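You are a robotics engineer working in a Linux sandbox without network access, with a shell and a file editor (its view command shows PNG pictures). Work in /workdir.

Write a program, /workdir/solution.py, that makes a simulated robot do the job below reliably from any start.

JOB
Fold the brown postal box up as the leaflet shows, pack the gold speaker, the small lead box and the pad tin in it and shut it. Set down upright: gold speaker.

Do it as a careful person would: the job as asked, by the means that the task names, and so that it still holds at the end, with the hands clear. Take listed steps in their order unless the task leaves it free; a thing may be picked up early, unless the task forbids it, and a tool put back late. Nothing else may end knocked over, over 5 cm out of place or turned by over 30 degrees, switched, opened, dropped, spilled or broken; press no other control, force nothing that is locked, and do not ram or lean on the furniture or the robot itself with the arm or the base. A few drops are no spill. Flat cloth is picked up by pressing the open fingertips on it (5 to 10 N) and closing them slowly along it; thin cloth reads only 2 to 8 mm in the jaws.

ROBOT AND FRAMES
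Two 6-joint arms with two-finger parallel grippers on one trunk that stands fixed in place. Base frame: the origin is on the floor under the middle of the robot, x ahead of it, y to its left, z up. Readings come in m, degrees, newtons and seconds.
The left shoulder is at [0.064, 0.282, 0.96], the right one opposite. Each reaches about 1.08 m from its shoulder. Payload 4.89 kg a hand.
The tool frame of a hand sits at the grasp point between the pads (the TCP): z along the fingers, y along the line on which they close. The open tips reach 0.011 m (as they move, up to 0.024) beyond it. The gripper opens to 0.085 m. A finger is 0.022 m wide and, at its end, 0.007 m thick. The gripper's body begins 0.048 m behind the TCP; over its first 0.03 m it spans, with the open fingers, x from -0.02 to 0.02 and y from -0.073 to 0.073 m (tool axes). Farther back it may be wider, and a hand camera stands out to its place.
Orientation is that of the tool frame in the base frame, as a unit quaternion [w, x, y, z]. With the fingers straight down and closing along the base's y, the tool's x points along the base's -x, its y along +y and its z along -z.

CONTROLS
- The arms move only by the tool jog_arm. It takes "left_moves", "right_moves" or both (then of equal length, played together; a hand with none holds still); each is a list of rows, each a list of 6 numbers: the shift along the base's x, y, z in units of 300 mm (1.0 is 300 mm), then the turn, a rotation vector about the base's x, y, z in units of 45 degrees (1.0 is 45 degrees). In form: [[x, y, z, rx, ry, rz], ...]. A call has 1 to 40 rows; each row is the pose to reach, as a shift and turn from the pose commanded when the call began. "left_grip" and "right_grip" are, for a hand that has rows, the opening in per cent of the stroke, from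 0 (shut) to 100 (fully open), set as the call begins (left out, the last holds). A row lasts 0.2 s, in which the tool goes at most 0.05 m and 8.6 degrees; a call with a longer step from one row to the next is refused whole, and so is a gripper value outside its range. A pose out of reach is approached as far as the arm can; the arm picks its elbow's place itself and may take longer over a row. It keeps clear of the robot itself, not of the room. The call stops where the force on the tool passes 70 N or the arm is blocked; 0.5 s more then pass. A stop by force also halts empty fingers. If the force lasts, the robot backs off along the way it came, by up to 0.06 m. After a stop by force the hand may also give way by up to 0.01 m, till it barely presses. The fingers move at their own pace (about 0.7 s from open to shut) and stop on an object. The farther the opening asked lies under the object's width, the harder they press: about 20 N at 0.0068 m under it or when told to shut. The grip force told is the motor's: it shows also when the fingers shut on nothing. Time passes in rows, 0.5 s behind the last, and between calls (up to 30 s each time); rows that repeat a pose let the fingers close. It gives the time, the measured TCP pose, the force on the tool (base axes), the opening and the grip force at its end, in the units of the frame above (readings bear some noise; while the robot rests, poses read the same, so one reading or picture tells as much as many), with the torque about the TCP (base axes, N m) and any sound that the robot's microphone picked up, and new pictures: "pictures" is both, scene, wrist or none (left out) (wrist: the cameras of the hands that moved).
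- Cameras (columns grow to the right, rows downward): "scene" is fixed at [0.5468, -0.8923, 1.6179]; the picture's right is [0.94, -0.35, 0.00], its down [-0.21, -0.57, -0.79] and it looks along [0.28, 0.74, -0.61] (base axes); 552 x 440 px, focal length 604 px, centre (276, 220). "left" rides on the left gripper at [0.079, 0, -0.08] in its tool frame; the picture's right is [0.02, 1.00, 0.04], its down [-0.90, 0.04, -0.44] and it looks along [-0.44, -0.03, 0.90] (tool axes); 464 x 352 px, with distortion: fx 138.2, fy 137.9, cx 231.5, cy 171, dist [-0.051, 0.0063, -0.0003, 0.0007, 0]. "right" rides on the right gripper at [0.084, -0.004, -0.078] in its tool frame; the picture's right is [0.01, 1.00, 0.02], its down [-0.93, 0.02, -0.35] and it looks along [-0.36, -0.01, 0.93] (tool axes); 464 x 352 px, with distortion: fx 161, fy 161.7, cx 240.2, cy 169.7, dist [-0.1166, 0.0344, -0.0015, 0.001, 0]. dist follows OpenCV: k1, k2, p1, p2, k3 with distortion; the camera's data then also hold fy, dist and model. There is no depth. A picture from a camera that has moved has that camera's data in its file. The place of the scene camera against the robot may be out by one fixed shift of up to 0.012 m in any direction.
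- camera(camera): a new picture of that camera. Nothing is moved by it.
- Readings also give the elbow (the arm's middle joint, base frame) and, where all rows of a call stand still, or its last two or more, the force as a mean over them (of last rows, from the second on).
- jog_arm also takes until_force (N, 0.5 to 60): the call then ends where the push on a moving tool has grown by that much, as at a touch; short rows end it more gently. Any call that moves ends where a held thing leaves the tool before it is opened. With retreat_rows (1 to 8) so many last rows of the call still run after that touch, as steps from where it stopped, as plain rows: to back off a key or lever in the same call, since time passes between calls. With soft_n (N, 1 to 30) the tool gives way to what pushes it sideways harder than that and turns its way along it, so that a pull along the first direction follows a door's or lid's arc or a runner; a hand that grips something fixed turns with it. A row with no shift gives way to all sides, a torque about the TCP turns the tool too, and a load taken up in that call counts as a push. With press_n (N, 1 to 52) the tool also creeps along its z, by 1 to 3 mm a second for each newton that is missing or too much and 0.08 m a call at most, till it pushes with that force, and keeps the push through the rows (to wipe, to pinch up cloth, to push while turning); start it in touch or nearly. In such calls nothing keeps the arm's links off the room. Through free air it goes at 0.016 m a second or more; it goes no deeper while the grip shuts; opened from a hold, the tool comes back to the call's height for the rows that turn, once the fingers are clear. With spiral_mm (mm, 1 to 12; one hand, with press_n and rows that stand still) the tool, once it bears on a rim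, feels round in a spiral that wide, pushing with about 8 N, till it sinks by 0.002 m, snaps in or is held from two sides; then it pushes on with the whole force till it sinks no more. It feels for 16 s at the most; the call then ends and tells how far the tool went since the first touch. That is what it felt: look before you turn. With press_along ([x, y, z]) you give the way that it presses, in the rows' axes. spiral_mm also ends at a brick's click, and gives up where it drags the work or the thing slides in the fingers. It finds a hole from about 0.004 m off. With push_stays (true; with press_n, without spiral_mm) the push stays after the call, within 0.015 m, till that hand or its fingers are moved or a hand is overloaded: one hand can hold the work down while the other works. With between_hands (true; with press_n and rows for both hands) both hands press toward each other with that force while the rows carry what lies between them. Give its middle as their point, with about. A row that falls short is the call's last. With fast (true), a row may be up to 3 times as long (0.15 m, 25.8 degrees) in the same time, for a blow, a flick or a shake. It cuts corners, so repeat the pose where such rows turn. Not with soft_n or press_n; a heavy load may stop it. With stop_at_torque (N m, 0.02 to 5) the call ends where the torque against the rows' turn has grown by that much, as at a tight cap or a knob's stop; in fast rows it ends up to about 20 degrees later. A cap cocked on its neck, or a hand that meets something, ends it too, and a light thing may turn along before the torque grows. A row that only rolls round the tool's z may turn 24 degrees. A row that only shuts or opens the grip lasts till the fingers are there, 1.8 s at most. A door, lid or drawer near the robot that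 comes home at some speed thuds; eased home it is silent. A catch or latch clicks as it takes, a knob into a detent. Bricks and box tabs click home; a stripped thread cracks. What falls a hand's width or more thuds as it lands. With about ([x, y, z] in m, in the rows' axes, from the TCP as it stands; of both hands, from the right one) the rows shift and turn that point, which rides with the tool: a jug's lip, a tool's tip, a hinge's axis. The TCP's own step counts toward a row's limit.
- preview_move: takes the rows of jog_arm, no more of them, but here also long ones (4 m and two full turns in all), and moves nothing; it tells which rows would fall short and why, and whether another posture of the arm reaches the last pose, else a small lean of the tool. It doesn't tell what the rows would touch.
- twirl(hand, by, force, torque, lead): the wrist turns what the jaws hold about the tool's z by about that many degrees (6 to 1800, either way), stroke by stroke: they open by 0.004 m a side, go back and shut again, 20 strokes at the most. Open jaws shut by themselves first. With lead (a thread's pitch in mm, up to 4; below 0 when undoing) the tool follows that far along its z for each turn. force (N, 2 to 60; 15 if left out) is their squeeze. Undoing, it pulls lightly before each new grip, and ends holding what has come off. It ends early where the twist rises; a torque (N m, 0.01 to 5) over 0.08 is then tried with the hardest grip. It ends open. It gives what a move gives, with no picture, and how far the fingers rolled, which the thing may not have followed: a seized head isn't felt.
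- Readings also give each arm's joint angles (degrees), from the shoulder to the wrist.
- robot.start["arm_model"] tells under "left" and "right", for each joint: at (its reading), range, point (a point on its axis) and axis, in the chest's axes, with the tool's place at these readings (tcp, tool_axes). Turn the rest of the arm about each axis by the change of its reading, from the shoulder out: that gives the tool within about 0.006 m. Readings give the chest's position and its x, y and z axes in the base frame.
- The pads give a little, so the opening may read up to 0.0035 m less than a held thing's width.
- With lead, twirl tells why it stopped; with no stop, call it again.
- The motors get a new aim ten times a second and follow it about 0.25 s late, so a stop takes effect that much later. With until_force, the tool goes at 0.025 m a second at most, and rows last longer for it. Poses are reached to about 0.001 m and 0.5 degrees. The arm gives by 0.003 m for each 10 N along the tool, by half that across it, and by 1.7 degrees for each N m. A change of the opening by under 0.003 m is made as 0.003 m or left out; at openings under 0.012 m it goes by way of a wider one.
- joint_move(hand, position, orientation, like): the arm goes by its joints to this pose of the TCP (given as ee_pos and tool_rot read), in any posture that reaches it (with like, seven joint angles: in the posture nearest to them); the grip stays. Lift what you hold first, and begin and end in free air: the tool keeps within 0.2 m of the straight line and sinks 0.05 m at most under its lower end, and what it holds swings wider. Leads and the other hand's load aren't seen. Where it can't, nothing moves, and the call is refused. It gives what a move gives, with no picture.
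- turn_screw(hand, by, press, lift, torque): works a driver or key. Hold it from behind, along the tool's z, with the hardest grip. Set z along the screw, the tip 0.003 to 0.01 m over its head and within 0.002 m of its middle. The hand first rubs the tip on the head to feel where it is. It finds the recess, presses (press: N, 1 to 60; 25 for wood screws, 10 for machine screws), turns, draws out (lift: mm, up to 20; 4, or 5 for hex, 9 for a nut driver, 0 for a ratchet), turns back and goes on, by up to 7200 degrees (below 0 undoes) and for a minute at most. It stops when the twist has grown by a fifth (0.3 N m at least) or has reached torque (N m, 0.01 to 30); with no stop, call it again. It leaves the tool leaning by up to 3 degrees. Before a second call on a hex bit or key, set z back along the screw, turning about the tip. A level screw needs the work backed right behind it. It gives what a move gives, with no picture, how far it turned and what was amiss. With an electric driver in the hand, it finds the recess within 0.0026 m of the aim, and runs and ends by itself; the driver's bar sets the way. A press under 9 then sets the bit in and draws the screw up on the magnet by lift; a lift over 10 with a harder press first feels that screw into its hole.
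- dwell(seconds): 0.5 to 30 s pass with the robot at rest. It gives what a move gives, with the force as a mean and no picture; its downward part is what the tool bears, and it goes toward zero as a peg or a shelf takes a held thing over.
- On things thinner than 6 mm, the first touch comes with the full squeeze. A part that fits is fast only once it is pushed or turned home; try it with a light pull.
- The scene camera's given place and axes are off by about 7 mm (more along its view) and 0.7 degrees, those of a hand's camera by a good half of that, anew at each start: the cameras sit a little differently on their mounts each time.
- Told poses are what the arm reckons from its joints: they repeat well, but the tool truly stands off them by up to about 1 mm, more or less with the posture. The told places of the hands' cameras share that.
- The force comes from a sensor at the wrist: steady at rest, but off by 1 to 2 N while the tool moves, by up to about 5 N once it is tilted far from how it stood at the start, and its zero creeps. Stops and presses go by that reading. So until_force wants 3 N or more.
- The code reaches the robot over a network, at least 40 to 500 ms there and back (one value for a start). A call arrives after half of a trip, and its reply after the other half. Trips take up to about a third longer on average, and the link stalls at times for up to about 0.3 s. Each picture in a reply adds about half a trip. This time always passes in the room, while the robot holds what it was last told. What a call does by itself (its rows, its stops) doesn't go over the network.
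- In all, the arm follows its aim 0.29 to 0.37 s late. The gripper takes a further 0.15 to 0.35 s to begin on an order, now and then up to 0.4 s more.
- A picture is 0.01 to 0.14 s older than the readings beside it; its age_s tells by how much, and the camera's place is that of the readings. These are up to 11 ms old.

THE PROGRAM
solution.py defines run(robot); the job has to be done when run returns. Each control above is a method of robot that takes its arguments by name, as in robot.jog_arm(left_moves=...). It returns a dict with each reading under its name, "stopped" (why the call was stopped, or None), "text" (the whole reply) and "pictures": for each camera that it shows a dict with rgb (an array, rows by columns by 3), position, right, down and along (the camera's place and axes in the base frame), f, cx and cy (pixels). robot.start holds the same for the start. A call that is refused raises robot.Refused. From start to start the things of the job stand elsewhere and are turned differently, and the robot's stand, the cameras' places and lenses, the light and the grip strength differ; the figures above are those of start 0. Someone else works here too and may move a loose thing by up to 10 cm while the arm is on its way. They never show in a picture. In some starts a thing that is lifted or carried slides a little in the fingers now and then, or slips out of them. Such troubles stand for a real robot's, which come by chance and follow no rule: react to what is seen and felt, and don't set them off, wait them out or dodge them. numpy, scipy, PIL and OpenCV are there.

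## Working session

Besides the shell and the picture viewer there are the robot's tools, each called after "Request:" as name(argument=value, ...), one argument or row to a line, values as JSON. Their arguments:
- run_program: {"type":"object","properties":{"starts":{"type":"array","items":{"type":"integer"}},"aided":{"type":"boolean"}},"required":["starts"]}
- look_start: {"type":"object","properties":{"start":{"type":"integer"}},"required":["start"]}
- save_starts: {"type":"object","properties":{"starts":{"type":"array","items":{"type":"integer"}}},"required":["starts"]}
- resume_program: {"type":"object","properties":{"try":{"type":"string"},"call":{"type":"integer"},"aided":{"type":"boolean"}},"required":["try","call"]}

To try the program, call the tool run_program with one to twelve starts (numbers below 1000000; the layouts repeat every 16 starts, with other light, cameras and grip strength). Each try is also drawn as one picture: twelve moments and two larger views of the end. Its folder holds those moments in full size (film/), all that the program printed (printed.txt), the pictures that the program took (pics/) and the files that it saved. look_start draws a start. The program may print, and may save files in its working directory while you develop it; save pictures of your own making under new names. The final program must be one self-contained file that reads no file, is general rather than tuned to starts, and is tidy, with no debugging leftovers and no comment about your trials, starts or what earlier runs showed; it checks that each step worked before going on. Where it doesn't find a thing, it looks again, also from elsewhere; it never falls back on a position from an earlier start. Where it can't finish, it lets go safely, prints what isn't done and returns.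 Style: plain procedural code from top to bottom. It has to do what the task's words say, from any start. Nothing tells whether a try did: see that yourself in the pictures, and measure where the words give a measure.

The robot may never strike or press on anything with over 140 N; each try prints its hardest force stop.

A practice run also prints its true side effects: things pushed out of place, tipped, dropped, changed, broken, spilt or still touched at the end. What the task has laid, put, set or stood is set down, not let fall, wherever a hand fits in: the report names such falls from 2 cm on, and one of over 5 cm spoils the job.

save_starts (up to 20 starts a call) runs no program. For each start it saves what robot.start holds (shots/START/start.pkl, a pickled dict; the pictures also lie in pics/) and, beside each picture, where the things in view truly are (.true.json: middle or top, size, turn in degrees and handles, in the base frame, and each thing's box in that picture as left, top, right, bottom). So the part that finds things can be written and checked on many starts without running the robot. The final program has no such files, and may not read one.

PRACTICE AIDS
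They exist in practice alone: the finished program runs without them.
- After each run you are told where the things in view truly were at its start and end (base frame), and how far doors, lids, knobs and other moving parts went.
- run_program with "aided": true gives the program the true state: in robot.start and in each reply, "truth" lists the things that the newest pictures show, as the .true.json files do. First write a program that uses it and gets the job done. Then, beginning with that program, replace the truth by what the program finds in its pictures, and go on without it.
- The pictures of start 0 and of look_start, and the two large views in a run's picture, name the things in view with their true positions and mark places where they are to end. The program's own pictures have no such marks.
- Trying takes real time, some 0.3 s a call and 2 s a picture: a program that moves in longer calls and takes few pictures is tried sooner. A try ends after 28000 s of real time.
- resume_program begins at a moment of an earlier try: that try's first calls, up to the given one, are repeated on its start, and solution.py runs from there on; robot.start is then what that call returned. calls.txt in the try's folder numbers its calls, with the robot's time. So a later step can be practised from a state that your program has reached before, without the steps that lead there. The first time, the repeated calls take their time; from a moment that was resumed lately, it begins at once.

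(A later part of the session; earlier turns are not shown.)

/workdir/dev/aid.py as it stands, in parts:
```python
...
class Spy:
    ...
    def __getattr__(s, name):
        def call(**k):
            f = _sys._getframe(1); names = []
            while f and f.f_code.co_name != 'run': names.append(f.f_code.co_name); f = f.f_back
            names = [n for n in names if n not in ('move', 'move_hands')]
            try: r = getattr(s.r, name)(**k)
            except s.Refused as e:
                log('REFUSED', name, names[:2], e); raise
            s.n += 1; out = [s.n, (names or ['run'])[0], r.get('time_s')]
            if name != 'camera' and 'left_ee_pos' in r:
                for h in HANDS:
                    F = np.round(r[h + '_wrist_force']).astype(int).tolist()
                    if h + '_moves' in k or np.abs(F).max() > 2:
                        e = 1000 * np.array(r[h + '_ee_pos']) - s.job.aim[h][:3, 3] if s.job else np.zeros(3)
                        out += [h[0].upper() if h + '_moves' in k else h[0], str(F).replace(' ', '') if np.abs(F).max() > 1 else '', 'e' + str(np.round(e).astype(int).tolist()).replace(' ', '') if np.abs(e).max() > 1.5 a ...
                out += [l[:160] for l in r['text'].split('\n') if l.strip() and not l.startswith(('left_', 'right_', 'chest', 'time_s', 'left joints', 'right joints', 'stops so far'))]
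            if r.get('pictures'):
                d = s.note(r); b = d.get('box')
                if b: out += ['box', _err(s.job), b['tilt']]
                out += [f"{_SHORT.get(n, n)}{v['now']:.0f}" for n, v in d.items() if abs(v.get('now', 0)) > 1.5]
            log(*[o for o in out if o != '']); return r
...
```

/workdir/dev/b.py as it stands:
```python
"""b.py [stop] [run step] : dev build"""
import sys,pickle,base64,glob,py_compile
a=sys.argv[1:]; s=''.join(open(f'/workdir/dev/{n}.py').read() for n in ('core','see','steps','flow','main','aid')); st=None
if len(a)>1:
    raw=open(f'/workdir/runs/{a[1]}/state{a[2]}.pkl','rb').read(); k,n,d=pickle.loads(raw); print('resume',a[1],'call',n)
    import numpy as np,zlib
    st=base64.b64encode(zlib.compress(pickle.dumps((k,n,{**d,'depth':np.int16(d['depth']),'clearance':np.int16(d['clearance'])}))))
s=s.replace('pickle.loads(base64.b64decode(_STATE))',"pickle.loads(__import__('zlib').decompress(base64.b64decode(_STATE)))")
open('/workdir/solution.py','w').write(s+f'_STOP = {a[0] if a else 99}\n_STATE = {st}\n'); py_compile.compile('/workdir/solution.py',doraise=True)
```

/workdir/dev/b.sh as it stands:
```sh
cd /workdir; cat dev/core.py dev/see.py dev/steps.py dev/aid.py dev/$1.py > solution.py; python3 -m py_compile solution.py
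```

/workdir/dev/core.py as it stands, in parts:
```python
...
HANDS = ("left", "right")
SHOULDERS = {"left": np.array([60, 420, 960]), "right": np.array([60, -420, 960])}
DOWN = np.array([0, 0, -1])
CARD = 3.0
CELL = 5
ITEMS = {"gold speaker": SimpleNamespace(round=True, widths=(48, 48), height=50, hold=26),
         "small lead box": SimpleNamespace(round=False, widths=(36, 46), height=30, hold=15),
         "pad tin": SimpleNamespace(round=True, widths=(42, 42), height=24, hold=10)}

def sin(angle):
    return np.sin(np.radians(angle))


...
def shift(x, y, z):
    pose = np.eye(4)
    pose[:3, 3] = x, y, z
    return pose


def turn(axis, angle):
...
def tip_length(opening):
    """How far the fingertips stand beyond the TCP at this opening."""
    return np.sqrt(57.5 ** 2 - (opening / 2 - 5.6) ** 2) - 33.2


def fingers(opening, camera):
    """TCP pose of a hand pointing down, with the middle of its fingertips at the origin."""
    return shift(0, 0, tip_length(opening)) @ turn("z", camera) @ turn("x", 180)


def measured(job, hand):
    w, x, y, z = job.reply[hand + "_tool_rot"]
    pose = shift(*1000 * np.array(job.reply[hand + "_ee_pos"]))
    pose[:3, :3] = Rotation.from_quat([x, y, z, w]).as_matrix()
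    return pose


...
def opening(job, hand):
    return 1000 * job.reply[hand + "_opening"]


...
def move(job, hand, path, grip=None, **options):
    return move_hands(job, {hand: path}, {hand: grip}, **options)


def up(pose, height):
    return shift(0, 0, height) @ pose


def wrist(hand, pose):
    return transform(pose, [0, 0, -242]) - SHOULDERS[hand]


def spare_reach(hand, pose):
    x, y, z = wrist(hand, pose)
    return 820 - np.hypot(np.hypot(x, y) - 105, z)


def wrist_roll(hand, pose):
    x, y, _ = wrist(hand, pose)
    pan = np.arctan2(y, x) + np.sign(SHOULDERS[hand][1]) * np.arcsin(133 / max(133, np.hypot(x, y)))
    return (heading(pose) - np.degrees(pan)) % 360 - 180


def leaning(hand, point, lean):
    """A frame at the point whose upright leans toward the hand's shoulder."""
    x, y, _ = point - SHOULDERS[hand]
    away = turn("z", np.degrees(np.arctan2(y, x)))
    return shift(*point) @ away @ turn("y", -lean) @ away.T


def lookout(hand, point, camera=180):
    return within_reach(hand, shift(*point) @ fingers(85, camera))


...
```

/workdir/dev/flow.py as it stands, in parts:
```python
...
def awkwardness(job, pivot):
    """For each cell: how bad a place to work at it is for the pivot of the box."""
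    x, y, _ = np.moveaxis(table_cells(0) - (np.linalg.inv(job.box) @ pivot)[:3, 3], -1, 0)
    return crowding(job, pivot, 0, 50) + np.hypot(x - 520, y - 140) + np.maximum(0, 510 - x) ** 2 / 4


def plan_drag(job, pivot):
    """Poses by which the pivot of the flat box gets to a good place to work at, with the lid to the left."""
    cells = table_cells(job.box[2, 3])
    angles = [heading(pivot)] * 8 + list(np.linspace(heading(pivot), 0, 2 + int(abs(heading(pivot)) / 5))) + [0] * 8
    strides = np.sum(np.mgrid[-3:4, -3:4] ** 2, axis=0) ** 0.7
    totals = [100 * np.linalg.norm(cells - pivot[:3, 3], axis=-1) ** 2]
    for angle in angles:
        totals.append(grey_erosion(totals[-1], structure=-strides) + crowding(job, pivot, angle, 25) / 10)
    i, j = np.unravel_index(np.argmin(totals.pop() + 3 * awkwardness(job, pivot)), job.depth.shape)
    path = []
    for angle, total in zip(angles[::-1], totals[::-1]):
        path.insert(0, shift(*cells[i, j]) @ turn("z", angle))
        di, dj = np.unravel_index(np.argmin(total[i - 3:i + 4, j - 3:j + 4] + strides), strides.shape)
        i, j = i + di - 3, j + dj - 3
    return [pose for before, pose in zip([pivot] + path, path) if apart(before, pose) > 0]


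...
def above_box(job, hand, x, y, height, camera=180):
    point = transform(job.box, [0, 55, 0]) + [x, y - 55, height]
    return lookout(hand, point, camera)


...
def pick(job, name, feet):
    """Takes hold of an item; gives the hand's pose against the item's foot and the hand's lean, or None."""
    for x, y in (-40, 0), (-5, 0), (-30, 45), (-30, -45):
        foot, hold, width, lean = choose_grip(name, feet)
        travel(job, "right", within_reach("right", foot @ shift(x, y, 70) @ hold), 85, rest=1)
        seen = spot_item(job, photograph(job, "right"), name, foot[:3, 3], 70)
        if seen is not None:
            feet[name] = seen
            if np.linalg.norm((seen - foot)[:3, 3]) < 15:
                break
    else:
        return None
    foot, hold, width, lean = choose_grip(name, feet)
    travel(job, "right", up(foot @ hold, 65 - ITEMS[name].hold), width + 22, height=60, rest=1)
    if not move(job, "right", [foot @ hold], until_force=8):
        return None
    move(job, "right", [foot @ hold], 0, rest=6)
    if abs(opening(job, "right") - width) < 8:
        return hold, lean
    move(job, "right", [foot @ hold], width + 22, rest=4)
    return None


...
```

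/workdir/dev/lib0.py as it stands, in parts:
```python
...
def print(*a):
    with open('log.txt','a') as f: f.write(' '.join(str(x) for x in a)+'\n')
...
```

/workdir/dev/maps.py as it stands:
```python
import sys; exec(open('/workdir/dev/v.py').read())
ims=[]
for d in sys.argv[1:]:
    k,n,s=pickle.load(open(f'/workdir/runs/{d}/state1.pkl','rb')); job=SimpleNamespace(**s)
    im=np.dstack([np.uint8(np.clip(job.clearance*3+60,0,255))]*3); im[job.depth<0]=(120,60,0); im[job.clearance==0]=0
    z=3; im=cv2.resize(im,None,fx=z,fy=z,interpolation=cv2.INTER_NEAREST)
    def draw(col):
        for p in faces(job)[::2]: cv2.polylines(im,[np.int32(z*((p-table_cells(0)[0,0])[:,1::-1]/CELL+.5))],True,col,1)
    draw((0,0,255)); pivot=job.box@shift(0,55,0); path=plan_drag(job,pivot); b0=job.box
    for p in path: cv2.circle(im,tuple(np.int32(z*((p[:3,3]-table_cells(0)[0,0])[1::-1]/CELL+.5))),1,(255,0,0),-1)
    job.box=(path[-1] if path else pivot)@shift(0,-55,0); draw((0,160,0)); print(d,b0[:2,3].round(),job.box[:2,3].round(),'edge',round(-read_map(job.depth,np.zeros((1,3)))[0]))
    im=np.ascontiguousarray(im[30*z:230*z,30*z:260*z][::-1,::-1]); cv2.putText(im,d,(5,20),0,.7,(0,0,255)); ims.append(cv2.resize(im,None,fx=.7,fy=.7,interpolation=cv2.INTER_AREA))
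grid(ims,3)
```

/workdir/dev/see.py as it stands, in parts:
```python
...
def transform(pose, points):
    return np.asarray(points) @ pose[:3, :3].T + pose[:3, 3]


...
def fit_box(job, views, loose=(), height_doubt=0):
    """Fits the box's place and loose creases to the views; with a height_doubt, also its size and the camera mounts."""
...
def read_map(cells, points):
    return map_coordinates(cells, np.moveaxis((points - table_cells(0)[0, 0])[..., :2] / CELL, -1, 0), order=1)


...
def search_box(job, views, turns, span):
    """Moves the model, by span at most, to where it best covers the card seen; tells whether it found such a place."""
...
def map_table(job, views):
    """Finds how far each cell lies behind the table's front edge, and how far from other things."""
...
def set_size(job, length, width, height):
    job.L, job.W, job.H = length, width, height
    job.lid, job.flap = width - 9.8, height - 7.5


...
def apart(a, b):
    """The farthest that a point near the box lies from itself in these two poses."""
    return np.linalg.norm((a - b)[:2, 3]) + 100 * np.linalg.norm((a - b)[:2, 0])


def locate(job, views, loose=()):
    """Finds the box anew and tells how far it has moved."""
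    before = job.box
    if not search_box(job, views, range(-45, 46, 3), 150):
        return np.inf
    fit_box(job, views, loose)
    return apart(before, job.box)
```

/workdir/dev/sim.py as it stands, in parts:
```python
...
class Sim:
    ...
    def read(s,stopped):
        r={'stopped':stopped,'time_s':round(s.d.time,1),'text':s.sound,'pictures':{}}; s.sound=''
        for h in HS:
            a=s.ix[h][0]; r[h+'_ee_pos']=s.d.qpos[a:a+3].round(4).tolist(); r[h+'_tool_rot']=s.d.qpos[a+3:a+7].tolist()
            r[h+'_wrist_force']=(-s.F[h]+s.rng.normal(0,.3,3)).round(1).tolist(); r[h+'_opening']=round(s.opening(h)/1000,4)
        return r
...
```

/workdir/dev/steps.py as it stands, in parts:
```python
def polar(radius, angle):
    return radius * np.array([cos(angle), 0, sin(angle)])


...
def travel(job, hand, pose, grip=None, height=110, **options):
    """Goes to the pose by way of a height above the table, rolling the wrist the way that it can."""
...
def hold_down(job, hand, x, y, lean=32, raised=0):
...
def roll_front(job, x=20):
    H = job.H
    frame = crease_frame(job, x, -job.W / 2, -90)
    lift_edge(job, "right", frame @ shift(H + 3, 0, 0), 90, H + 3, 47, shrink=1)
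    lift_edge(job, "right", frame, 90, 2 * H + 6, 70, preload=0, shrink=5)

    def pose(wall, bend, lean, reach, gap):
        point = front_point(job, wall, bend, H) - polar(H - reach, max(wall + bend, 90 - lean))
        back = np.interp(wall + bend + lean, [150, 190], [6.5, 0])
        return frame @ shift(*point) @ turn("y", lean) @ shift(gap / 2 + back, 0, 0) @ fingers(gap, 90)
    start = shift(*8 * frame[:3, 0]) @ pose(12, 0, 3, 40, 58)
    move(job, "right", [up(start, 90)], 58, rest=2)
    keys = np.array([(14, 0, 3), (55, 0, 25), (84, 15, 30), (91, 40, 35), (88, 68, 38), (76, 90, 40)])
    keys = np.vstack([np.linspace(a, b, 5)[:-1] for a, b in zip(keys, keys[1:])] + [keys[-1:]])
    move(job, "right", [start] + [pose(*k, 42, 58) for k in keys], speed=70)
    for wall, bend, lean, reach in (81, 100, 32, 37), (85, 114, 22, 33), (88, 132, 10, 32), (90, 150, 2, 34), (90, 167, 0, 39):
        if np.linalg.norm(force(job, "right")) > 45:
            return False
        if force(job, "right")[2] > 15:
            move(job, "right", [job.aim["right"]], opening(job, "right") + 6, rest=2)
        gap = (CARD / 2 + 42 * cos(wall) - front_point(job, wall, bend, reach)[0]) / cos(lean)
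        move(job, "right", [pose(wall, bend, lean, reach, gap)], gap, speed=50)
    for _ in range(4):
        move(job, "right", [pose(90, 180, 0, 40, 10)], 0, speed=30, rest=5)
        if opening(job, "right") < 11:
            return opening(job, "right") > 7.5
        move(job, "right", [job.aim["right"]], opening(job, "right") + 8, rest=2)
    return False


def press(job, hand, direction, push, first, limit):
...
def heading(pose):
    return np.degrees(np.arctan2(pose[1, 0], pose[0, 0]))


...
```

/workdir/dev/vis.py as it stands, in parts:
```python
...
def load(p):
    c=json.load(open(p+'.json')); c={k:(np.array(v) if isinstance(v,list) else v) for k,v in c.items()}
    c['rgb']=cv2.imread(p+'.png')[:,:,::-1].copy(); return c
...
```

```bash
cd /workdir
python3 - <<'E'
import re
def sub(f,a,b):
    s=open(f).read(); assert s.count(a)==1,(f,a,s.count(a)); open(f,'w').write(s.replace(a,b))
sub('dev/core.py','''def wrist_roll(''','''def body_room(hand, pose):
    return np.hypot(*wrist(hand, pose)[:2]) - 275


def wrist_roll(''')
sub('dev/steps.py','''    for _ in range(4):
        move(job, "right", [pose(90, 180, 0, 40, 10)], 0, speed=30, rest=5)
        if opening(job, "right") < 11:
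            return opening(job, "right") > 7.5
        move(job, "right", [job.aim["right"]], opening(job, "right") + 8, rest=2)
    return False
''','''    pinch = pose(90, 180, 0, 40, 10)
    for _ in range(8):
        move(job, "right", [pinch], 0, speed=30, rest=5)
        if opening(job, "right") < 11:
            return opening(job, "right") > 7.5
        pinch, gap = pose(90, 180, 0, H - 12, 10), min(45, opening(job, "right") + 15)
        move(job, "right", [job.aim["right"]], gap, rest=2)
        move(job, "right", [shift(*(5 - gap / 2) * frame[:3, 0]) @ pinch], speed=30, rest=1)
    return False
''')
sub('dev/aid.py','''f"o{r[h + '_opening'] * 1000:.1f}" if''','''f"o{r[h + '_opening'] * 1000:.1f}" + (f"g{r[h + '_grip_force']:.0f}" if r[h + '_grip_force'] > 1 and r[h + '_opening'] > .001 else '') if''')
sub('dev/flow.py','''np.hypot(x - 520, y - 140) + np.maximum(0, 510 - x) ** 2 / 4''','''np.hypot(x - 555, y - 140) + np.maximum(0, 375 + job.L / 2 + job.H - x) ** 2 / 4''')
sub('dev/flow.py','''    return [pose for before, pose in zip([pivot] + path, path) if apart(before, pose) > 0]''','''    return [pivot] + [pose for before, pose in zip([pivot] + path, path) if apart(before, pose) > 0]''')
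sub('dev/flow.py','''    move(job, "right", [foot @ hold], 0, rest=6)
    if abs(''','''    for gap in np.arange(width + 1, width - 9, -3.1) if ITEMS[name].frail else [0]:
        move(job, "right", [foot @ hold], gap, rest=5)
        if job.reply["right_grip_force"] > 5:
            break
    if abs(''')
sub('dev/core.py','round=True, widths=(48','round=True, frail=False, widths=(48')
sub('dev/core.py','round=False, widths','round=False, frail=True, widths')
sub('dev/core.py','round=True, widths=(42','round=True, frail=False, widths=(42')
E
python3 dev/ed.py dev/steps.py <<'E'
def push_over(job, frame, camera, width, angle, lean=10, tilt=0, begin=12, rest=4):
    def pose(a, clear=0):
        point = polar(width, a) + polar(CARD / 2, a - 90) - polar(14, max(a, 90 - lean)) + [clear, 0, CARD / 2]
        point[2] = max(point[2], 12 * sin(lean)) + 11 * abs(sin(tilt))
        poses = [frame @ shift(*point) @ turn("y", b) @ turn("x", tilt) @ shift(6.5, 0, 0) @ fingers(0, camera) for b in range(lean, -3, -1)]
        return next((p for p in poses if body_room("left", p) > 0), poses[-1])
    start = pose(begin, 3 + 25 * sin(lean))
    travel(job, "left", start @ shift(0, 0, -45), 0, height=0 if begin < 30 else 110, rest=4)
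    move(job, "left", [start] + [pose(a) for a in np.linspace(begin + 3, angle, 16)], speed=100, rest=rest)
    move(job, "left", [pose(a) for a in np.linspace(angle, min(60, angle / 2.5), 7)[1:]])
E
python3 dev/ed.py dev/flow.py <<'E'
def drag(job, path):
    """Sets a fingertip of each hand into a notch of the flat box and slides it between them along the path."""
    motions = [pose @ np.linalg.inv(path[0]) for pose in path]
    options = []
    for side in -1, 1:
        notches = [(side * (job.L / 2 + 88 - job.H), job.W / 2 + 70, side * 22, 9),
                   (-side * (job.L / 2 + 7), -job.W / 2 - 0.31 * job.L - 9.5, -side * 10, -10)]
        for order in notches, notches[::-1]:
            tips, outward, score = {}, {}, 0
            for hand, (x, y, dx, dy) in zip(HANDS, order):
                tips[hand] = sliding_tip(job, hand, transform(job.box, [x, y, 0]), motions)
                outward[hand] = shift(*job.box[:3, :2] @ [dx, dy])
                track = (motions @ tips[hand])[:, :3, 3]
                score += (np.sign(SHOULDERS[hand][1]) * track[:, 1] - 10 * np.maximum(0, 15 - read_map(job.depth, track))
                          - 400 * np.hypot(*tips[hand][:2, 2]))
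            options.append((score.min(), tips, outward))
    _, tips, outward = max(options, key=lambda option: option[0])
    move_hands(job, {hand: [up(outward[hand] @ tips[hand], z) for z in (110, 60)] for hand in HANDS}, dict.fromkeys(HANDS, 0), rest=2)
    if locate(job, [photograph(job, hand) for hand in HANDS]) < 8:
        move_hands(job, {hand: [outward[hand] @ tips[hand]] for hand in HANDS}, speed=60, rest=1)
        move_hands(job, {hand: [*motions @ tips[hand], motions[-1] @ tips[hand]] for hand in HANDS}, speed=70, rest=1)
        move_hands(job, {hand: [up(motions[-1] @ outward[hand] @ tips[hand], 5)] for hand in HANDS}, speed=60)
        job.box = motions[-1] @ job.box


def sliding_tip(job, hand, point, motions):
    """Pose of the shut fingers on the table at a point, as upright as the arm can hold them through the motions."""
    for lean in 0, 5, -5, 10, -10, 15, 20, 25:
        tip = min((leaning(hand, point, lean) @ fingers(0, heading(job.box) + camera) for camera in (90, 270)),
                  key=lambda pose: max(abs(wrist_roll(hand, moved)) for moved in motions @ pose))
        if all(spare_reach(hand, up(moved, 110)) > 30 and body_room(hand, moved) > 20 for moved in motions @ tip):
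            break
    return up(tip, np.abs(tip[2, :2]) @ [11, 5.3] - 0.7)


def find_blank(job):
    for x in 580, 700, 460:
        move_hands(job, {hand: [lookout(hand, [*job.aim[hand][:2, 3], 1100]), lookout(hand, [x, y, 1100], 270)]
                         for hand, y in zip(HANDS, (480, -140))}, dict.fromkeys(HANDS, 85), rest=1)
        views = [photograph(job, hand) for hand in HANDS]
        move_hands(job, {"left": [lookout("left", [x, 170, 1100], 270)], "right": [lookout("right", [450, -250, 1100])]}, rest=1)
        views.append(photograph(job, "left"))
        job.box, job.mount = shift(x, 170, 750), dict.fromkeys(HANDS, np.zeros(6))
        set_size(job, 200, 130, 61)
        if search_box(job, views, range(0, 360, 5), 700) and fit_box(job, views, height_doubt=20) > 200:
            map_table(job, views)
            if calibrate(job):
                return True
    return False


def calibrate(job):
    """Feels the height of the flat box, and measures it and the cameras' mounts from several sides."""
    before = job.box
    move_hands(job, {"left": [above_box(job, "left", 0, 260, 200, 90)], "right": [above_box(job, "right", 0, -30, 180, 270)]},
               dict.fromkeys(HANDS, 85), rest=1)
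    views = [photograph(job, hand) for hand in HANDS]
    move_hands(job, {"left": [above_box(job, "left", 0, 60, 230, 90)], "right": [above_box(job, "right", -60, -200, 200)]}, rest=1)
    views += [photograph(job, hand) for hand in HANDS]
    for y, height, camera in (100, 230, 180), (40, 150, 270), (0, 170, 180):
        move(job, "left", [above_box(job, "left", 0, y, height, camera)], rest=1)
        views.append(photograph(job, "left"))
    if locate(job, views[-1:]) > 20:
        return False
    move(job, "left", [lookout("left", job.box[:3, 3] + [0, 0, 13 + 15])], 0, rest=3)
    touched = press(job, "left", DOWN, 8, 12, 28)
    job.box = up(job.box, measured(job, "left")[2, 3] - tip_length(0) - CARD - job.box[2, 3])
    move(job, "left", [up(job.aim["left"], 40), above_box(job, "left", 0, 120, 170)])
    return touched and fit_box(job, views, height_doubt=0.5) > 400 and apart(before, job.box) < 15


def lay_ready(job):
    """Brings the flat box to where both hands can work on it, and holds it down there."""
    for _ in range(10):
        path = plan_drag(job, job.box @ shift(0, 55, 0))
        askew = abs(heading(job.box))
        if askew > 3 or apart(path[0], path[-1]) > 15:
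            drag(job, [pose for pose in path if abs(heading(pose)) >= askew * (1 - 1 / (1 + askew // 90))])
        elif hold_down(job, "right", 0, 20 - job.W / 2):
            before = job.box
            if locate(job, [photograph(job, "left")]) < 6:
                job.box = before
                return True
        move_hands(job, {hand: [up(job.aim[hand], 80), above_box(job, hand, 0, y, 180, camera)]
                         for hand, y, camera in zip(HANDS, (170, -60), (180, 180))}, dict.fromkeys(HANDS, 85), rest=1)
        if locate(job, [photograph(job, hand) for hand in HANDS]) == np.inf and not find_blank(job):
            break
    return False
E
grep -n "^def " dev/flow.py | tr '\n' ' '; python3 dev/maps.py 039_start{21,22,28,31,29,19,17,20,24,26,27,7}; cat > tmp/d.py <<'E'
exec(open('/workdir/dev/v.py').read())
def move_hands(job,paths,*a,**k):
    if len(paths['left'])>3:
        for h,p in paths.items(): print('  ',h[0],p[0][:2,3].round(),p[-1][:2,3].round(),'lean %.0f'%np.degrees(np.arcsin(np.hypot(*p[0][:2,2]))),'roll %.0f %.0f'%(wrist_roll(h,p[0]),wrist_roll(h,p[-1])),'depth %.0f'%read_map(job.depth,np.array(p)[:,:3,3]).min(),end='')
        print()
photograph=lambda *a:0; locate=lambda *a:0
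for d in sorted(glob.glob('runs/039_*'))+['runs/037_start0','runs/038_start9','runs/038_start14','runs/038_start2']:
    job=SimpleNamespace(**pickle.load(open(f'{d}/state1.pkl','rb'))[2])
    while True:
        path = plan_drag(job, job.box @ shift(0, 55, 0)); askew = abs(heading(job.box))
        if not(askew > 3 or apart(path[0], path[-1]) > 15): break
        print(d[14:],round(-askew),end=''); drag(job, [pose for pose in path if abs(heading(pose)) >= askew * (1 - 1 / (1 + askew // 90))])
E
python3 tmp/d.py
```

```text
3:def find_blank(job): 19:def crowding(job, pivot, angle, margin): 27:def awkwardness(job, pivot): 33:def plan_drag(job, pivot): 50:def drag(job, path): 75:def above_box(job, hand, x, y, height, camera=180): 80:def calibrate(job): 100:def lay_ready(job): 119:def look_down(job, hand, x, y, height, camera): 124:def fold_panel(job, name, frame, camera, width, angle, lean=10, tilt=0): 138:def raise_sides(job): 142:def turn_ears_in(job): 157:def lock_front(job): 173:def draw_near(job): 183:def crease_back(job): 191:def fold_lid_edges(job): 204:def find_items(job, name, last): 216:def choose_grip(name, feet): 232:def pick(job, name, feet): 258:def place(job, name, hold, lean): 286:def pack(job): 306:def close_box(job): 319:def holding(job): 323:def set_down(job, pose): 334:def sliding_tip(job, hand, point, motions): 039_start21 [450. 295.] [515. 265.] edge 250
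039_start22 [479. 226.] [565. 255.] edge 270
039_start28 [417. 246.] [550. 300.] edge 270
039_start31 [503. 263.] [550. 305.] edge 325
039_start29 [473. 121.] [555. 140.] edge 260
039_start19 [508. 140.] [555. 145.] edge 260
039_start17 [487.  56.] [550. 150.] edge 260
039_start20 [504. 132.] [545. 195.] edge 285
039_start24 [690. 122.] [640. 155.] edge 550
039_start26 [636. 175.] [560. 255.] edge 430
039_start27 [486. 158.] [575. 180.] edge 235
039_start7 [565. 206.] [605. 185.] edge 295
17 -64   l [552. 232.] [420. 285.] lean 0 roll 32 90 depth 140   r [ 410. -105.] [662.  10.] lean 0 roll 0 65 depth 139
19 -58   l [553. 323.] [424. 280.] lean 0 roll 28 91 depth 135   r [450. -24.] [663.   8.] lean 0 roll 0 65 depth 187
20 -81   l [621. 277.] [421. 334.] lean 0 roll 10 82 depth 171   r [383.   5.] [651.  55.] lean 0 roll -29 61 depth 62
21 -7   l [590. 414.] [639. 401.] lean 0 roll 69 79 depth 383   r [328. 172.] [408. 128.] lean 0 roll 29 44 depth 95
22 -106   l [649. 315.] [492. 436.] lean 0 roll -19 17 depth 244   r [310. 160.] [414.  73.] lean 0 roll -71 -5 depth 24
22 -53   l [492. 436.] [432. 393.] lean 0 roll 17 73 depth 157   r [414.  73.] [676. 113.] lean 0 roll -5 59 depth 147
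24 -83   l [810. 269.] [509. 292.] lean 0 roll 8 89 depth -15   r [565.  -3.] [749.  15.] lean 0 roll -21 67 depth 12
26 -110   l [810. 247.] [617. 408.] lean 0 roll -17 20 depth 204   r [469. 124.] [508.  62.] lean 0 roll -62 -3 depth 16
26 -57   l [617. 408.] [432. 394.] lean 0 roll 20 73 depth 19   r [508.  62.] [665. 115.] lean 0 roll -3 58 depth 56
27 -129   l [449. 332.] [303. 244.] lean 10 roll -44 28 depth 39   r [509. -32.] [657. 140.] lean 0 roll -67 -8 depth 262
27 -64   l [541. 381.] [441. 317.] lean 0 roll 14 85 depth 154   r [396.  40.] [686.  39.] lean 0 roll -15 64 depth 156
28 -96   l [562. 354.] [501. 463.] lean 0 roll -14 19 depth 242   r [278. 160.] [455. 122.] lean 0 roll -63 -1 depth 12
28 -48   l [501. 463.] [427. 432.] lean 0 roll 19 67 depth 163   r [455. 122.] [650. 170.] lean 0 roll -1 54 depth 188
29 -1   l [603. 263.] [688. 279.] lean 0 roll -87 -89 depth 321   r [362. -25.] [442.  -4.] lean 0 roll 54 56 depth 103
31 -64   l [573. 433.] [429. 442.] lean 0 roll 10 65 depth 104   r [426. 110.] [654. 168.] lean 0 roll -17 54 depth 98
7 -160   l [612. 370.] [351. 314.] lean 0 roll -79 2 depth 33   r [502.  33.] [656. 133.] lean 0 roll -104 -26 depth 191
7 -82   l [624. 369.] [486. 326.] lean 0 roll -1 85 depth 166   r [377. 115.] [705.  47.] lean 0 roll -39 64 depth 73
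0 -25   l [744. 416.] [612. 379.] lean 0 roll 54 80 depth -15   r [829.  75.] [833. 106.] lean 20 roll 43 69 depth 126
9 -10   l [929. 278.] [846. 295.] lean 5 roll 81 89 depth 234   r [656.  49.] [615.  24.] lean 0 roll 52 62 depth -15
14 -85   l [498. 333.] [406. 345.] lean 0 roll -1 80 depth 210   r [256.  75.] [643.  83.] lean 0 roll -49 59 depth 58
2 -98   l [680. 276.] [524. 350.] lean 0 roll -7 33 depth 224   r [383.  70.] [485.  -9.] lean 0 roll -52 10 depth 50
2 -49   l [524. 350.] [421. 290.] lean 0 roll 33 90 depth 119   r [485.  -9.] [667.  26.] lean 0 roll 10 64 depth 169
```

```bash
cd /workdir && cat > dev/sub.py <<'E'
def sub(f,a,b):
    f='/workdir/dev/'+f+'.py'; s=open(f).read(); assert s.count(a)==1,(f,a,s.count(a)); open(f,'w').write(s.replace(a,b))
E
cd dev && python3 - <<'E'
from sub import sub
sub('flow','[11, 5.3] - 0.7)','[11, 5.3] + 0.2)')
sub('flow','up(moved, 110)) > 30 and','up(moved, 110)) > 15 and')
sub('flow','lookout("left", job.box[:3, 3] + [0, 0, 13 + 15])','up(shift(*job.box[:3, 3]) @ fingers(0, 180), 15)')
sub('flow','''above_box(job, hand, 0, y, 180, camera)]
                         for hand, y, camera in zip(HANDS, (170, -60), (180, 180))}, dict''','''above_box(job, hand, 0, y, 180)] for hand, y in zip(HANDS, (170, -70))},
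                   dict''')
sub('flow','[*motions @ tips[hand], motions[-1] @ tips[hand]]','motions @ tips[hand]')
E
cd .. && python3 dev/b.py && python3 tmp/d.py | tail -6
```

```text
7 -82   l [624. 369.] [486. 326.] lean 0 roll -1 85 depth 166   r [377. 115.] [705.  47.] lean 0 roll -39 64 depth 73
0 -25   l [744. 416.] [612. 379.] lean 0 roll 54 80 depth -15   r [829.  75.] [833. 106.] lean 20 roll 43 69 depth 126
9 -10   l [931. 277.] [848. 295.] lean 0 roll 81 89 depth 236   r [656.  49.] [615.  24.] lean 0 roll 52 62 depth -15
14 -85   l [498. 333.] [406. 345.] lean 0 roll -1 80 depth 210   r [256.  75.] [643.  83.] lean 0 roll -49 59 depth 58
2 -98   l [680. 276.] [524. 350.] lean 0 roll -7 33 depth 224   r [383.  70.] [485.  -9.] lean 0 roll -52 10 depth 50
2 -49   l [524. 350.] [421. 290.] lean 0 roll 33 90 depth 119   r [485.  -9.] [667.  26.] lean 0 roll 10 64 depth 169
```

Request:
run_program(
  starts=[19,21,22,28,31,29,26,20,27,9,16,23],
  aided=true,
)

```text
start 19: the program ran to its end; ended at 662 s after 292 calls; force stops 0; side effects: none; picture: runs/040_start19/film.png
truly, at the start (base frame, m): brown postal box middle [0.506, 0.142, 0.738], turned -58.0 degrees; gold speaker middle [0.364, -0.133, 0.766], turned -70.0 degrees; brown postal box inside top [0.507, 0.143, 0.74], turned -58.0 degrees; small lead box middle [0.436, -0.16, 0.756], turned 12.0 degrees; pad tin middle [0.523, -0.15, 0.752], turned 6.0 degrees; brown postal box lid middle [0.661, 0.239, 0.738], turned to -0.0 degrees (shut 90.0, open 0.0); brown postal box back wall middle [0.586, 0.192, 0.738], turned to -0.0 degrees (shut 90.0, open 0.0); brown postal box right lid wing middle [0.726, 0.14, 0.738], turned to 0.0 degrees (shut 90.0, open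 0.0); brown postal box lid flap middle [0.733, 0.284, 0.738], turned to -0.0 degrees (shut 90.0, open 0.0); brown postal box right back ear middle [0.652, 0.079, 0.738], turned to 0.0 degrees (shut 90.0, open 0.0); brown postal box left lid wing middle [0.601, 0.341, 0.738], turned to 0.0 degrees (shut 90.0, open 0.0); postal box leaflet middle [0.922, 0.173, 0.87], turned -101.0 degrees; brown postal box left back ear middle [0.514, 0.301, 0.738], turned to 0.0 degrees (shut 90.0, open 0.0); spray bottle middle [0.839, -0.209, 0.872], turned -8.0 degrees; brown postal box right side middle [0.575, 0.031, 0.738], turned to -0.0 degrees (shut 90.0, open 0.0); brown postal box left side middle [0.436, 0.253, 0.738], turned to -0.0 degrees (shut 90.0, open 0.0)
truly, at the end (base frame, m): brown postal box inside top [0.553, 0.145, 0.74], turned -1.0 degrees; brown postal box wall top middle [0.552, 0.082, 0.797], turned to 86.5 degrees (shut 90.0, open 0.0); brown postal box front wall middle [0.552, 0.078, 0.768], turned to 89.5 degrees (shut 90.0, open 0.0); brown postal box inner wall middle [0.552, 0.085, 0.769], turned to 92.8 degrees (shut 90.0, open 0.0); brown postal box lid flap middle [0.552, 0.089, 0.769], turned to 87.8 degrees (shut 90.0, open 0.0); brown postal box lid middle [0.553, 0.149, 0.796], turned to 92.2 degrees (shut 90.0, open 0.0); brown postal box right side middle [0.655, 0.141, 0.768], turned to 89.4 degrees (shut 90.0, open 0.0); brown postal box back wall middle [0.555, 0.209, 0.768], turned to 89.2 degrees (shut 90.0, open 0.0); brown postal box left lid wing middle [0.459, 0.149, 0.774], turned to 96.5 degrees (shut 90.0, open 0.0); brown postal box left side middle [0.452, 0.145, 0.768], turned to 89.4 degrees (shut 90.0, open 0.0);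 order tray middle [0.431, -0.145, 0.743], turned 78.0 degrees; spray bottle middle [0.839, -0.209, 0.872], turned -8.0 degrees; postal box leaflet middle [0.922, 0.173, 0.87], turned -101.0 degrees
truly, parts that move: brown postal box lid turns from 90 (shut) to 0 (open) degrees: -0 at the start, -0.3 to 92.2 on the way, 92.2 at the end; brown postal box back wall turns from 90 (shut) to 0 (open) degrees: -0 at the start, -1.5 to 90.4 on the way, 89.2 at the end; brown postal box right lid wing turns from 90 (shut) to 0 (open) degrees: 0 at the start, 0 to 172 on the way, 96.5 at the end; brown postal box lid flap turns from 90 (shut) to 0 (open) degrees: -0 at the start, -18 to 108.2 on the way, 87.8 at the end; brown postal box right back ear turns from 90 (shut) to 0 (open) degrees: 0 at the start, -68.9 to 153 on the way, 89.6 at the end; brown postal box left lid wing turns from 90 (shut) to 0 (open) degrees: 0 at the start, 0 to 172 on the way, 96.5 at the end; brown postal box left back ear turns from 90 (shut) to 0 (open) degrees: 0 at the start, -71.1 to 153.4 on the way, 89.6 at the end; brown postal box right side turns from 90 (shut) to 0 (open) degrees: -0 at the start, -0 to 158.3 on the way, 89.4 at the end

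start 21: the program ran to its end; ended at 150 s after 77 calls; force stops 0; side effects: post box is still touched; picture: runs/040_start21/film.png
truly, at the start (base frame, m): brown postal box middle [0.449, 0.295, 0.733], turned -7.0 degrees; gold speaker middle [0.37, -0.054, 0.76], turned 20.0 degrees; brown postal box inside top [0.449, 0.296, 0.734], turned -7.0 degrees; small lead box middle [0.472, -0.065, 0.75], turned 177.0 degrees; pad tin middle [0.534, -0.055, 0.748], turned -69.0 degrees; brown postal box right lid wing middle [0.589, 0.473, 0.733], turned to 0.0 degrees (shut 90.0, open 0.0); brown postal box back wall middle [0.461, 0.392, 0.733], turned to -0.0 degrees (shut 90.0, open 0.0); brown postal box lid middle [0.472, 0.484, 0.733], turned to -0.0 degrees (shut 90.0, open 0.0); brown postal box right back ear middle [0.59, 0.37, 0.733], turned to 0.0 degrees (shut 90.0, open 0.0); brown postal box lid flap middle [0.482, 0.571, 0.733], turned to -0.0 degrees (shut 90.0, open 0.0); brown postal box right side middle [0.579, 0.279, 0.733], turned to -0.0 degrees (shut 90.0, open 0.0); brown postal box left lid wing middle [0.355, 0.501, 0.733], turned to 0.0 degrees (shut 90.0, open 0.0); brown postal box left back ear middle [0.33, 0.401, 0.733], turned to 0.0 degrees (shut 90.0, open 0.0); spray bottle middle [0.886, -0.078, 0.866], turned -83.0 degrees; brown postal box left side middle [0.318, 0.31, 0.733], turned to -0.0 degrees (shut 90.0, open 0.0); brown postal box right front ear middle [0.568, 0.187, 0.733], turned to -0.0 degrees (shut 90.0, open 0.0)
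truly, at the end (base frame, m): brown postal box middle [0.569, 0.233, 0.733], turned -20.0 degrees; gold speaker middle [0.37, -0.054, 0.76], turned 20.0 degrees; brown postal box inside top [0.57, 0.235, 0.734], turned -20.0 degrees; small lead box middle [0.472, -0.065, 0.75], turned 177.0 degrees; pad tin middle [0.534, -0.055, 0.748], turned -69.0 degrees; brown postal box front wall middle [0.535, 0.142, 0.733], turned to 0.0 degrees (shut 90.0, open 0.0); brown postal box left side middle [0.448, 0.278, 0.745], turned to 21.9 degrees (shut 90.0, open 0.0); brown postal box left front ear middle [0.416, 0.191, 0.745], turned to -0.1 degrees (shut 90.0, open 0.0); brown postal box wall top middle [0.523, 0.108, 0.733], turned to -0.0 degrees (shut 90.0, open 0.0); brown postal box inner wall middle [0.511, 0.076, 0.733], turned to -0.1 degrees (shut 90.0, open 0.0); brown postal box back wall middle [0.603, 0.325, 0.733], turned to 0.0 degrees (shut 90.0, open 0.0); brown postal box left back ear middle [0.48, 0.364, 0.745], turned to 0.1 degrees (shut 90.0, open 0.0); brown postal box right side middle [0.692, 0.188, 0.733], turned to 0.2 degrees (shut 90.0, open 0.0); brown postal box right front ear middle [0.66, 0.101, 0.733], turned to 0.0 degrees (shut 90.0, open 0.0); brown postal box right back ear middle [0.724, 0.274, 0.733], turned to 0.2 degrees (shut 90.0, open 0.0); brown postal box left lid wing middle [0.525, 0.456, 0.733], turned to 0.0 degrees (shut 90.0, open 0.0)
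truly, parts that move: brown postal box right lid wing turns from 90 (shut) to 0 (open) degrees: 0 at the start, 0 to 0 on the way, 0 at the end; brown postal box back wall turns from 90 (shut) to 0 (open) degrees: -0 at the start, -0 to -0 on the way, 0 at the end; brown postal box lid turns from 90 (shut) to 0 (open) degrees: -0 at the start, -0 to -0 on the way, 0 at the end; brown postal box right back ear turns from 90 (shut) to 0 (open) degrees: 0 at the start, 0 to 0.2 on the way, 0.2 at the end; brown postal box lid flap turns from 90 (shut) to 0 (open) degrees: -0 at the start, -0 to -0 on the way, 0 at the end; brown postal box right side turns from 90 (shut) to 0 (open) degrees: -0 at the start, -0 to 0.2 on the way, 0.2 at the end; brown postal box left lid wing turns from 90 (shut) to 0 (open) degrees: 0 at the start, 0 to 0 on the way, 0 at the end; brown postal box left back ear turns from 90 (shut) to 0 (open) degrees: 0 at the start, 0 to 0.1 on the way, 0.1 at the end
Not done: raise the sides, turn the ears in, roll and lock the front wall, raise the back wall, fold the lid's wings and flap, pack the items, shut the lid, end

start 22: the program ran to its end; ended at 616 s after 294 calls; force stops 0; side effects: none; picture: runs/040_start22/film.png
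truly, at the start (base frame, m): brown postal box middle [0.483, 0.228, 0.742], turned -106.0 degrees; gold speaker middle [0.573, -0.139, 0.77], turned 32.0 degrees; brown postal box inside top [0.485, 0.227, 0.743], turned -106.0 degrees; small lead box middle [0.453, -0.079, 0.759], turned 124.0 degrees; pad tin middle [0.495, -0.118, 0.756], turned -1.0 degrees; brown postal box left back ear middle [0.606, 0.323, 0.742], turned to 0.0 degrees (shut 90.0, open 0.0); brown postal box left lid wing middle [0.693, 0.284, 0.742], turned to 0.0 degrees (shut 90.0, open 0.0); brown postal box left side middle [0.519, 0.349, 0.742], turned to -0.0 degrees (shut 90.0, open 0.0); brown postal box back wall middle [0.573, 0.201, 0.742], turned to -0.0 degrees (shut 90.0, open 0.0); brown postal box lid middle [0.658, 0.176, 0.742], turned to -0.0 degrees (shut 90.0, open 0.0); order tray middle [0.509, -0.109, 0.746], turned -128.0 degrees; postal box leaflet middle [0.902, 0.308, 0.873], turned -82.0 degrees; brown postal box lid flap middle [0.739, 0.152, 0.742], turned to -0.0 degrees (shut 90.0, open 0.0); brown postal box left front ear middle [0.433, 0.374, 0.742], turned to -0.0 degrees (shut 90.0, open 0.0); spray bottle middle [0.796, -0.331, 0.875], turned -148.0 degrees; brown postal box front wall middle [0.394, 0.254, 0.742], turned to -0.0 degrees (shut 90.0, open 0.0)
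truly, at the end (base frame, m): brown postal box wall top middle [0.567, 0.178, 0.801], turned to 85.7 degrees (shut 90.0, open 0.0); brown postal box front wall middle [0.567, 0.175, 0.772], turned to 89.5 degrees (shut 90.0, open 0.0); brown postal box inner wall middle [0.567, 0.182, 0.772], turned to 93.6 degrees (shut 90.0, open 0.0); brown postal box lid flap middle [0.568, 0.187, 0.772], turned to 86.1 degrees (shut 90.0, open 0.0); brown postal box lid middle [0.569, 0.246, 0.799], turned to 93.7 degrees (shut 90.0, open 0.0); brown postal box right side middle [0.666, 0.236, 0.772], turned to 89.6 degrees (shut 90.0, open 0.0); brown postal box back wall middle [0.571, 0.304, 0.772], turned to 88.0 degrees (shut 90.0, open 0.0); brown postal box left lid wing middle [0.479, 0.247, 0.778], turned to 95.4 degrees (shut 90.0, open 0.0); brown postal box left side middle [0.473, 0.242, 0.772], turned to 89.6 degrees (shut 90.0, open 0.0); order tray middle [0.509, -0.109, 0.746], turned -128.0 degrees; postal box leaflet middle [0.902, 0.308, 0.873], turned -82.0 degrees
truly, parts that move: brown postal box left back ear turns from 90 (shut) to 0 (open) degrees: 0 at the start, -70.1 to 151.9 on the way, 89.5 at the end; brown postal box left lid wing turns from 90 (shut) to 0 (open) degrees: 0 at the start, 0 to 172 on the way, 95.4 at the end; brown postal box left side turns from 90 (shut) to 0 (open) degrees: -0 at the start, -0 to 158.7 on the way, 89.6 at the end; brown postal box back wall turns from 90 (shut) to 0 (open) degrees: -0 at the start, -0.9 to 90.5 on the way, 88 at the end; brown postal box lid turns from 90 (shut) to 0 (open) degrees: -0 at the start, -0.1 to 93.7 on the way, 93.7 at the end; brown postal box lid flap turns from 90 (shut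) to 0 (open) degrees: -0 at the start, -22.2 to 106.1 on the way, 86.1 at the end; brown postal box left front ear turns from 90 (shut) to 0 (open) degrees: -0 at the start, -70.1 to 153.4 on the way, 89.6 at the end; brown postal box front wall turns from 90 (shut) to 0 (open) degrees: -0 at the start, -1.1 to 90.4 on the way, 89.5 at the end

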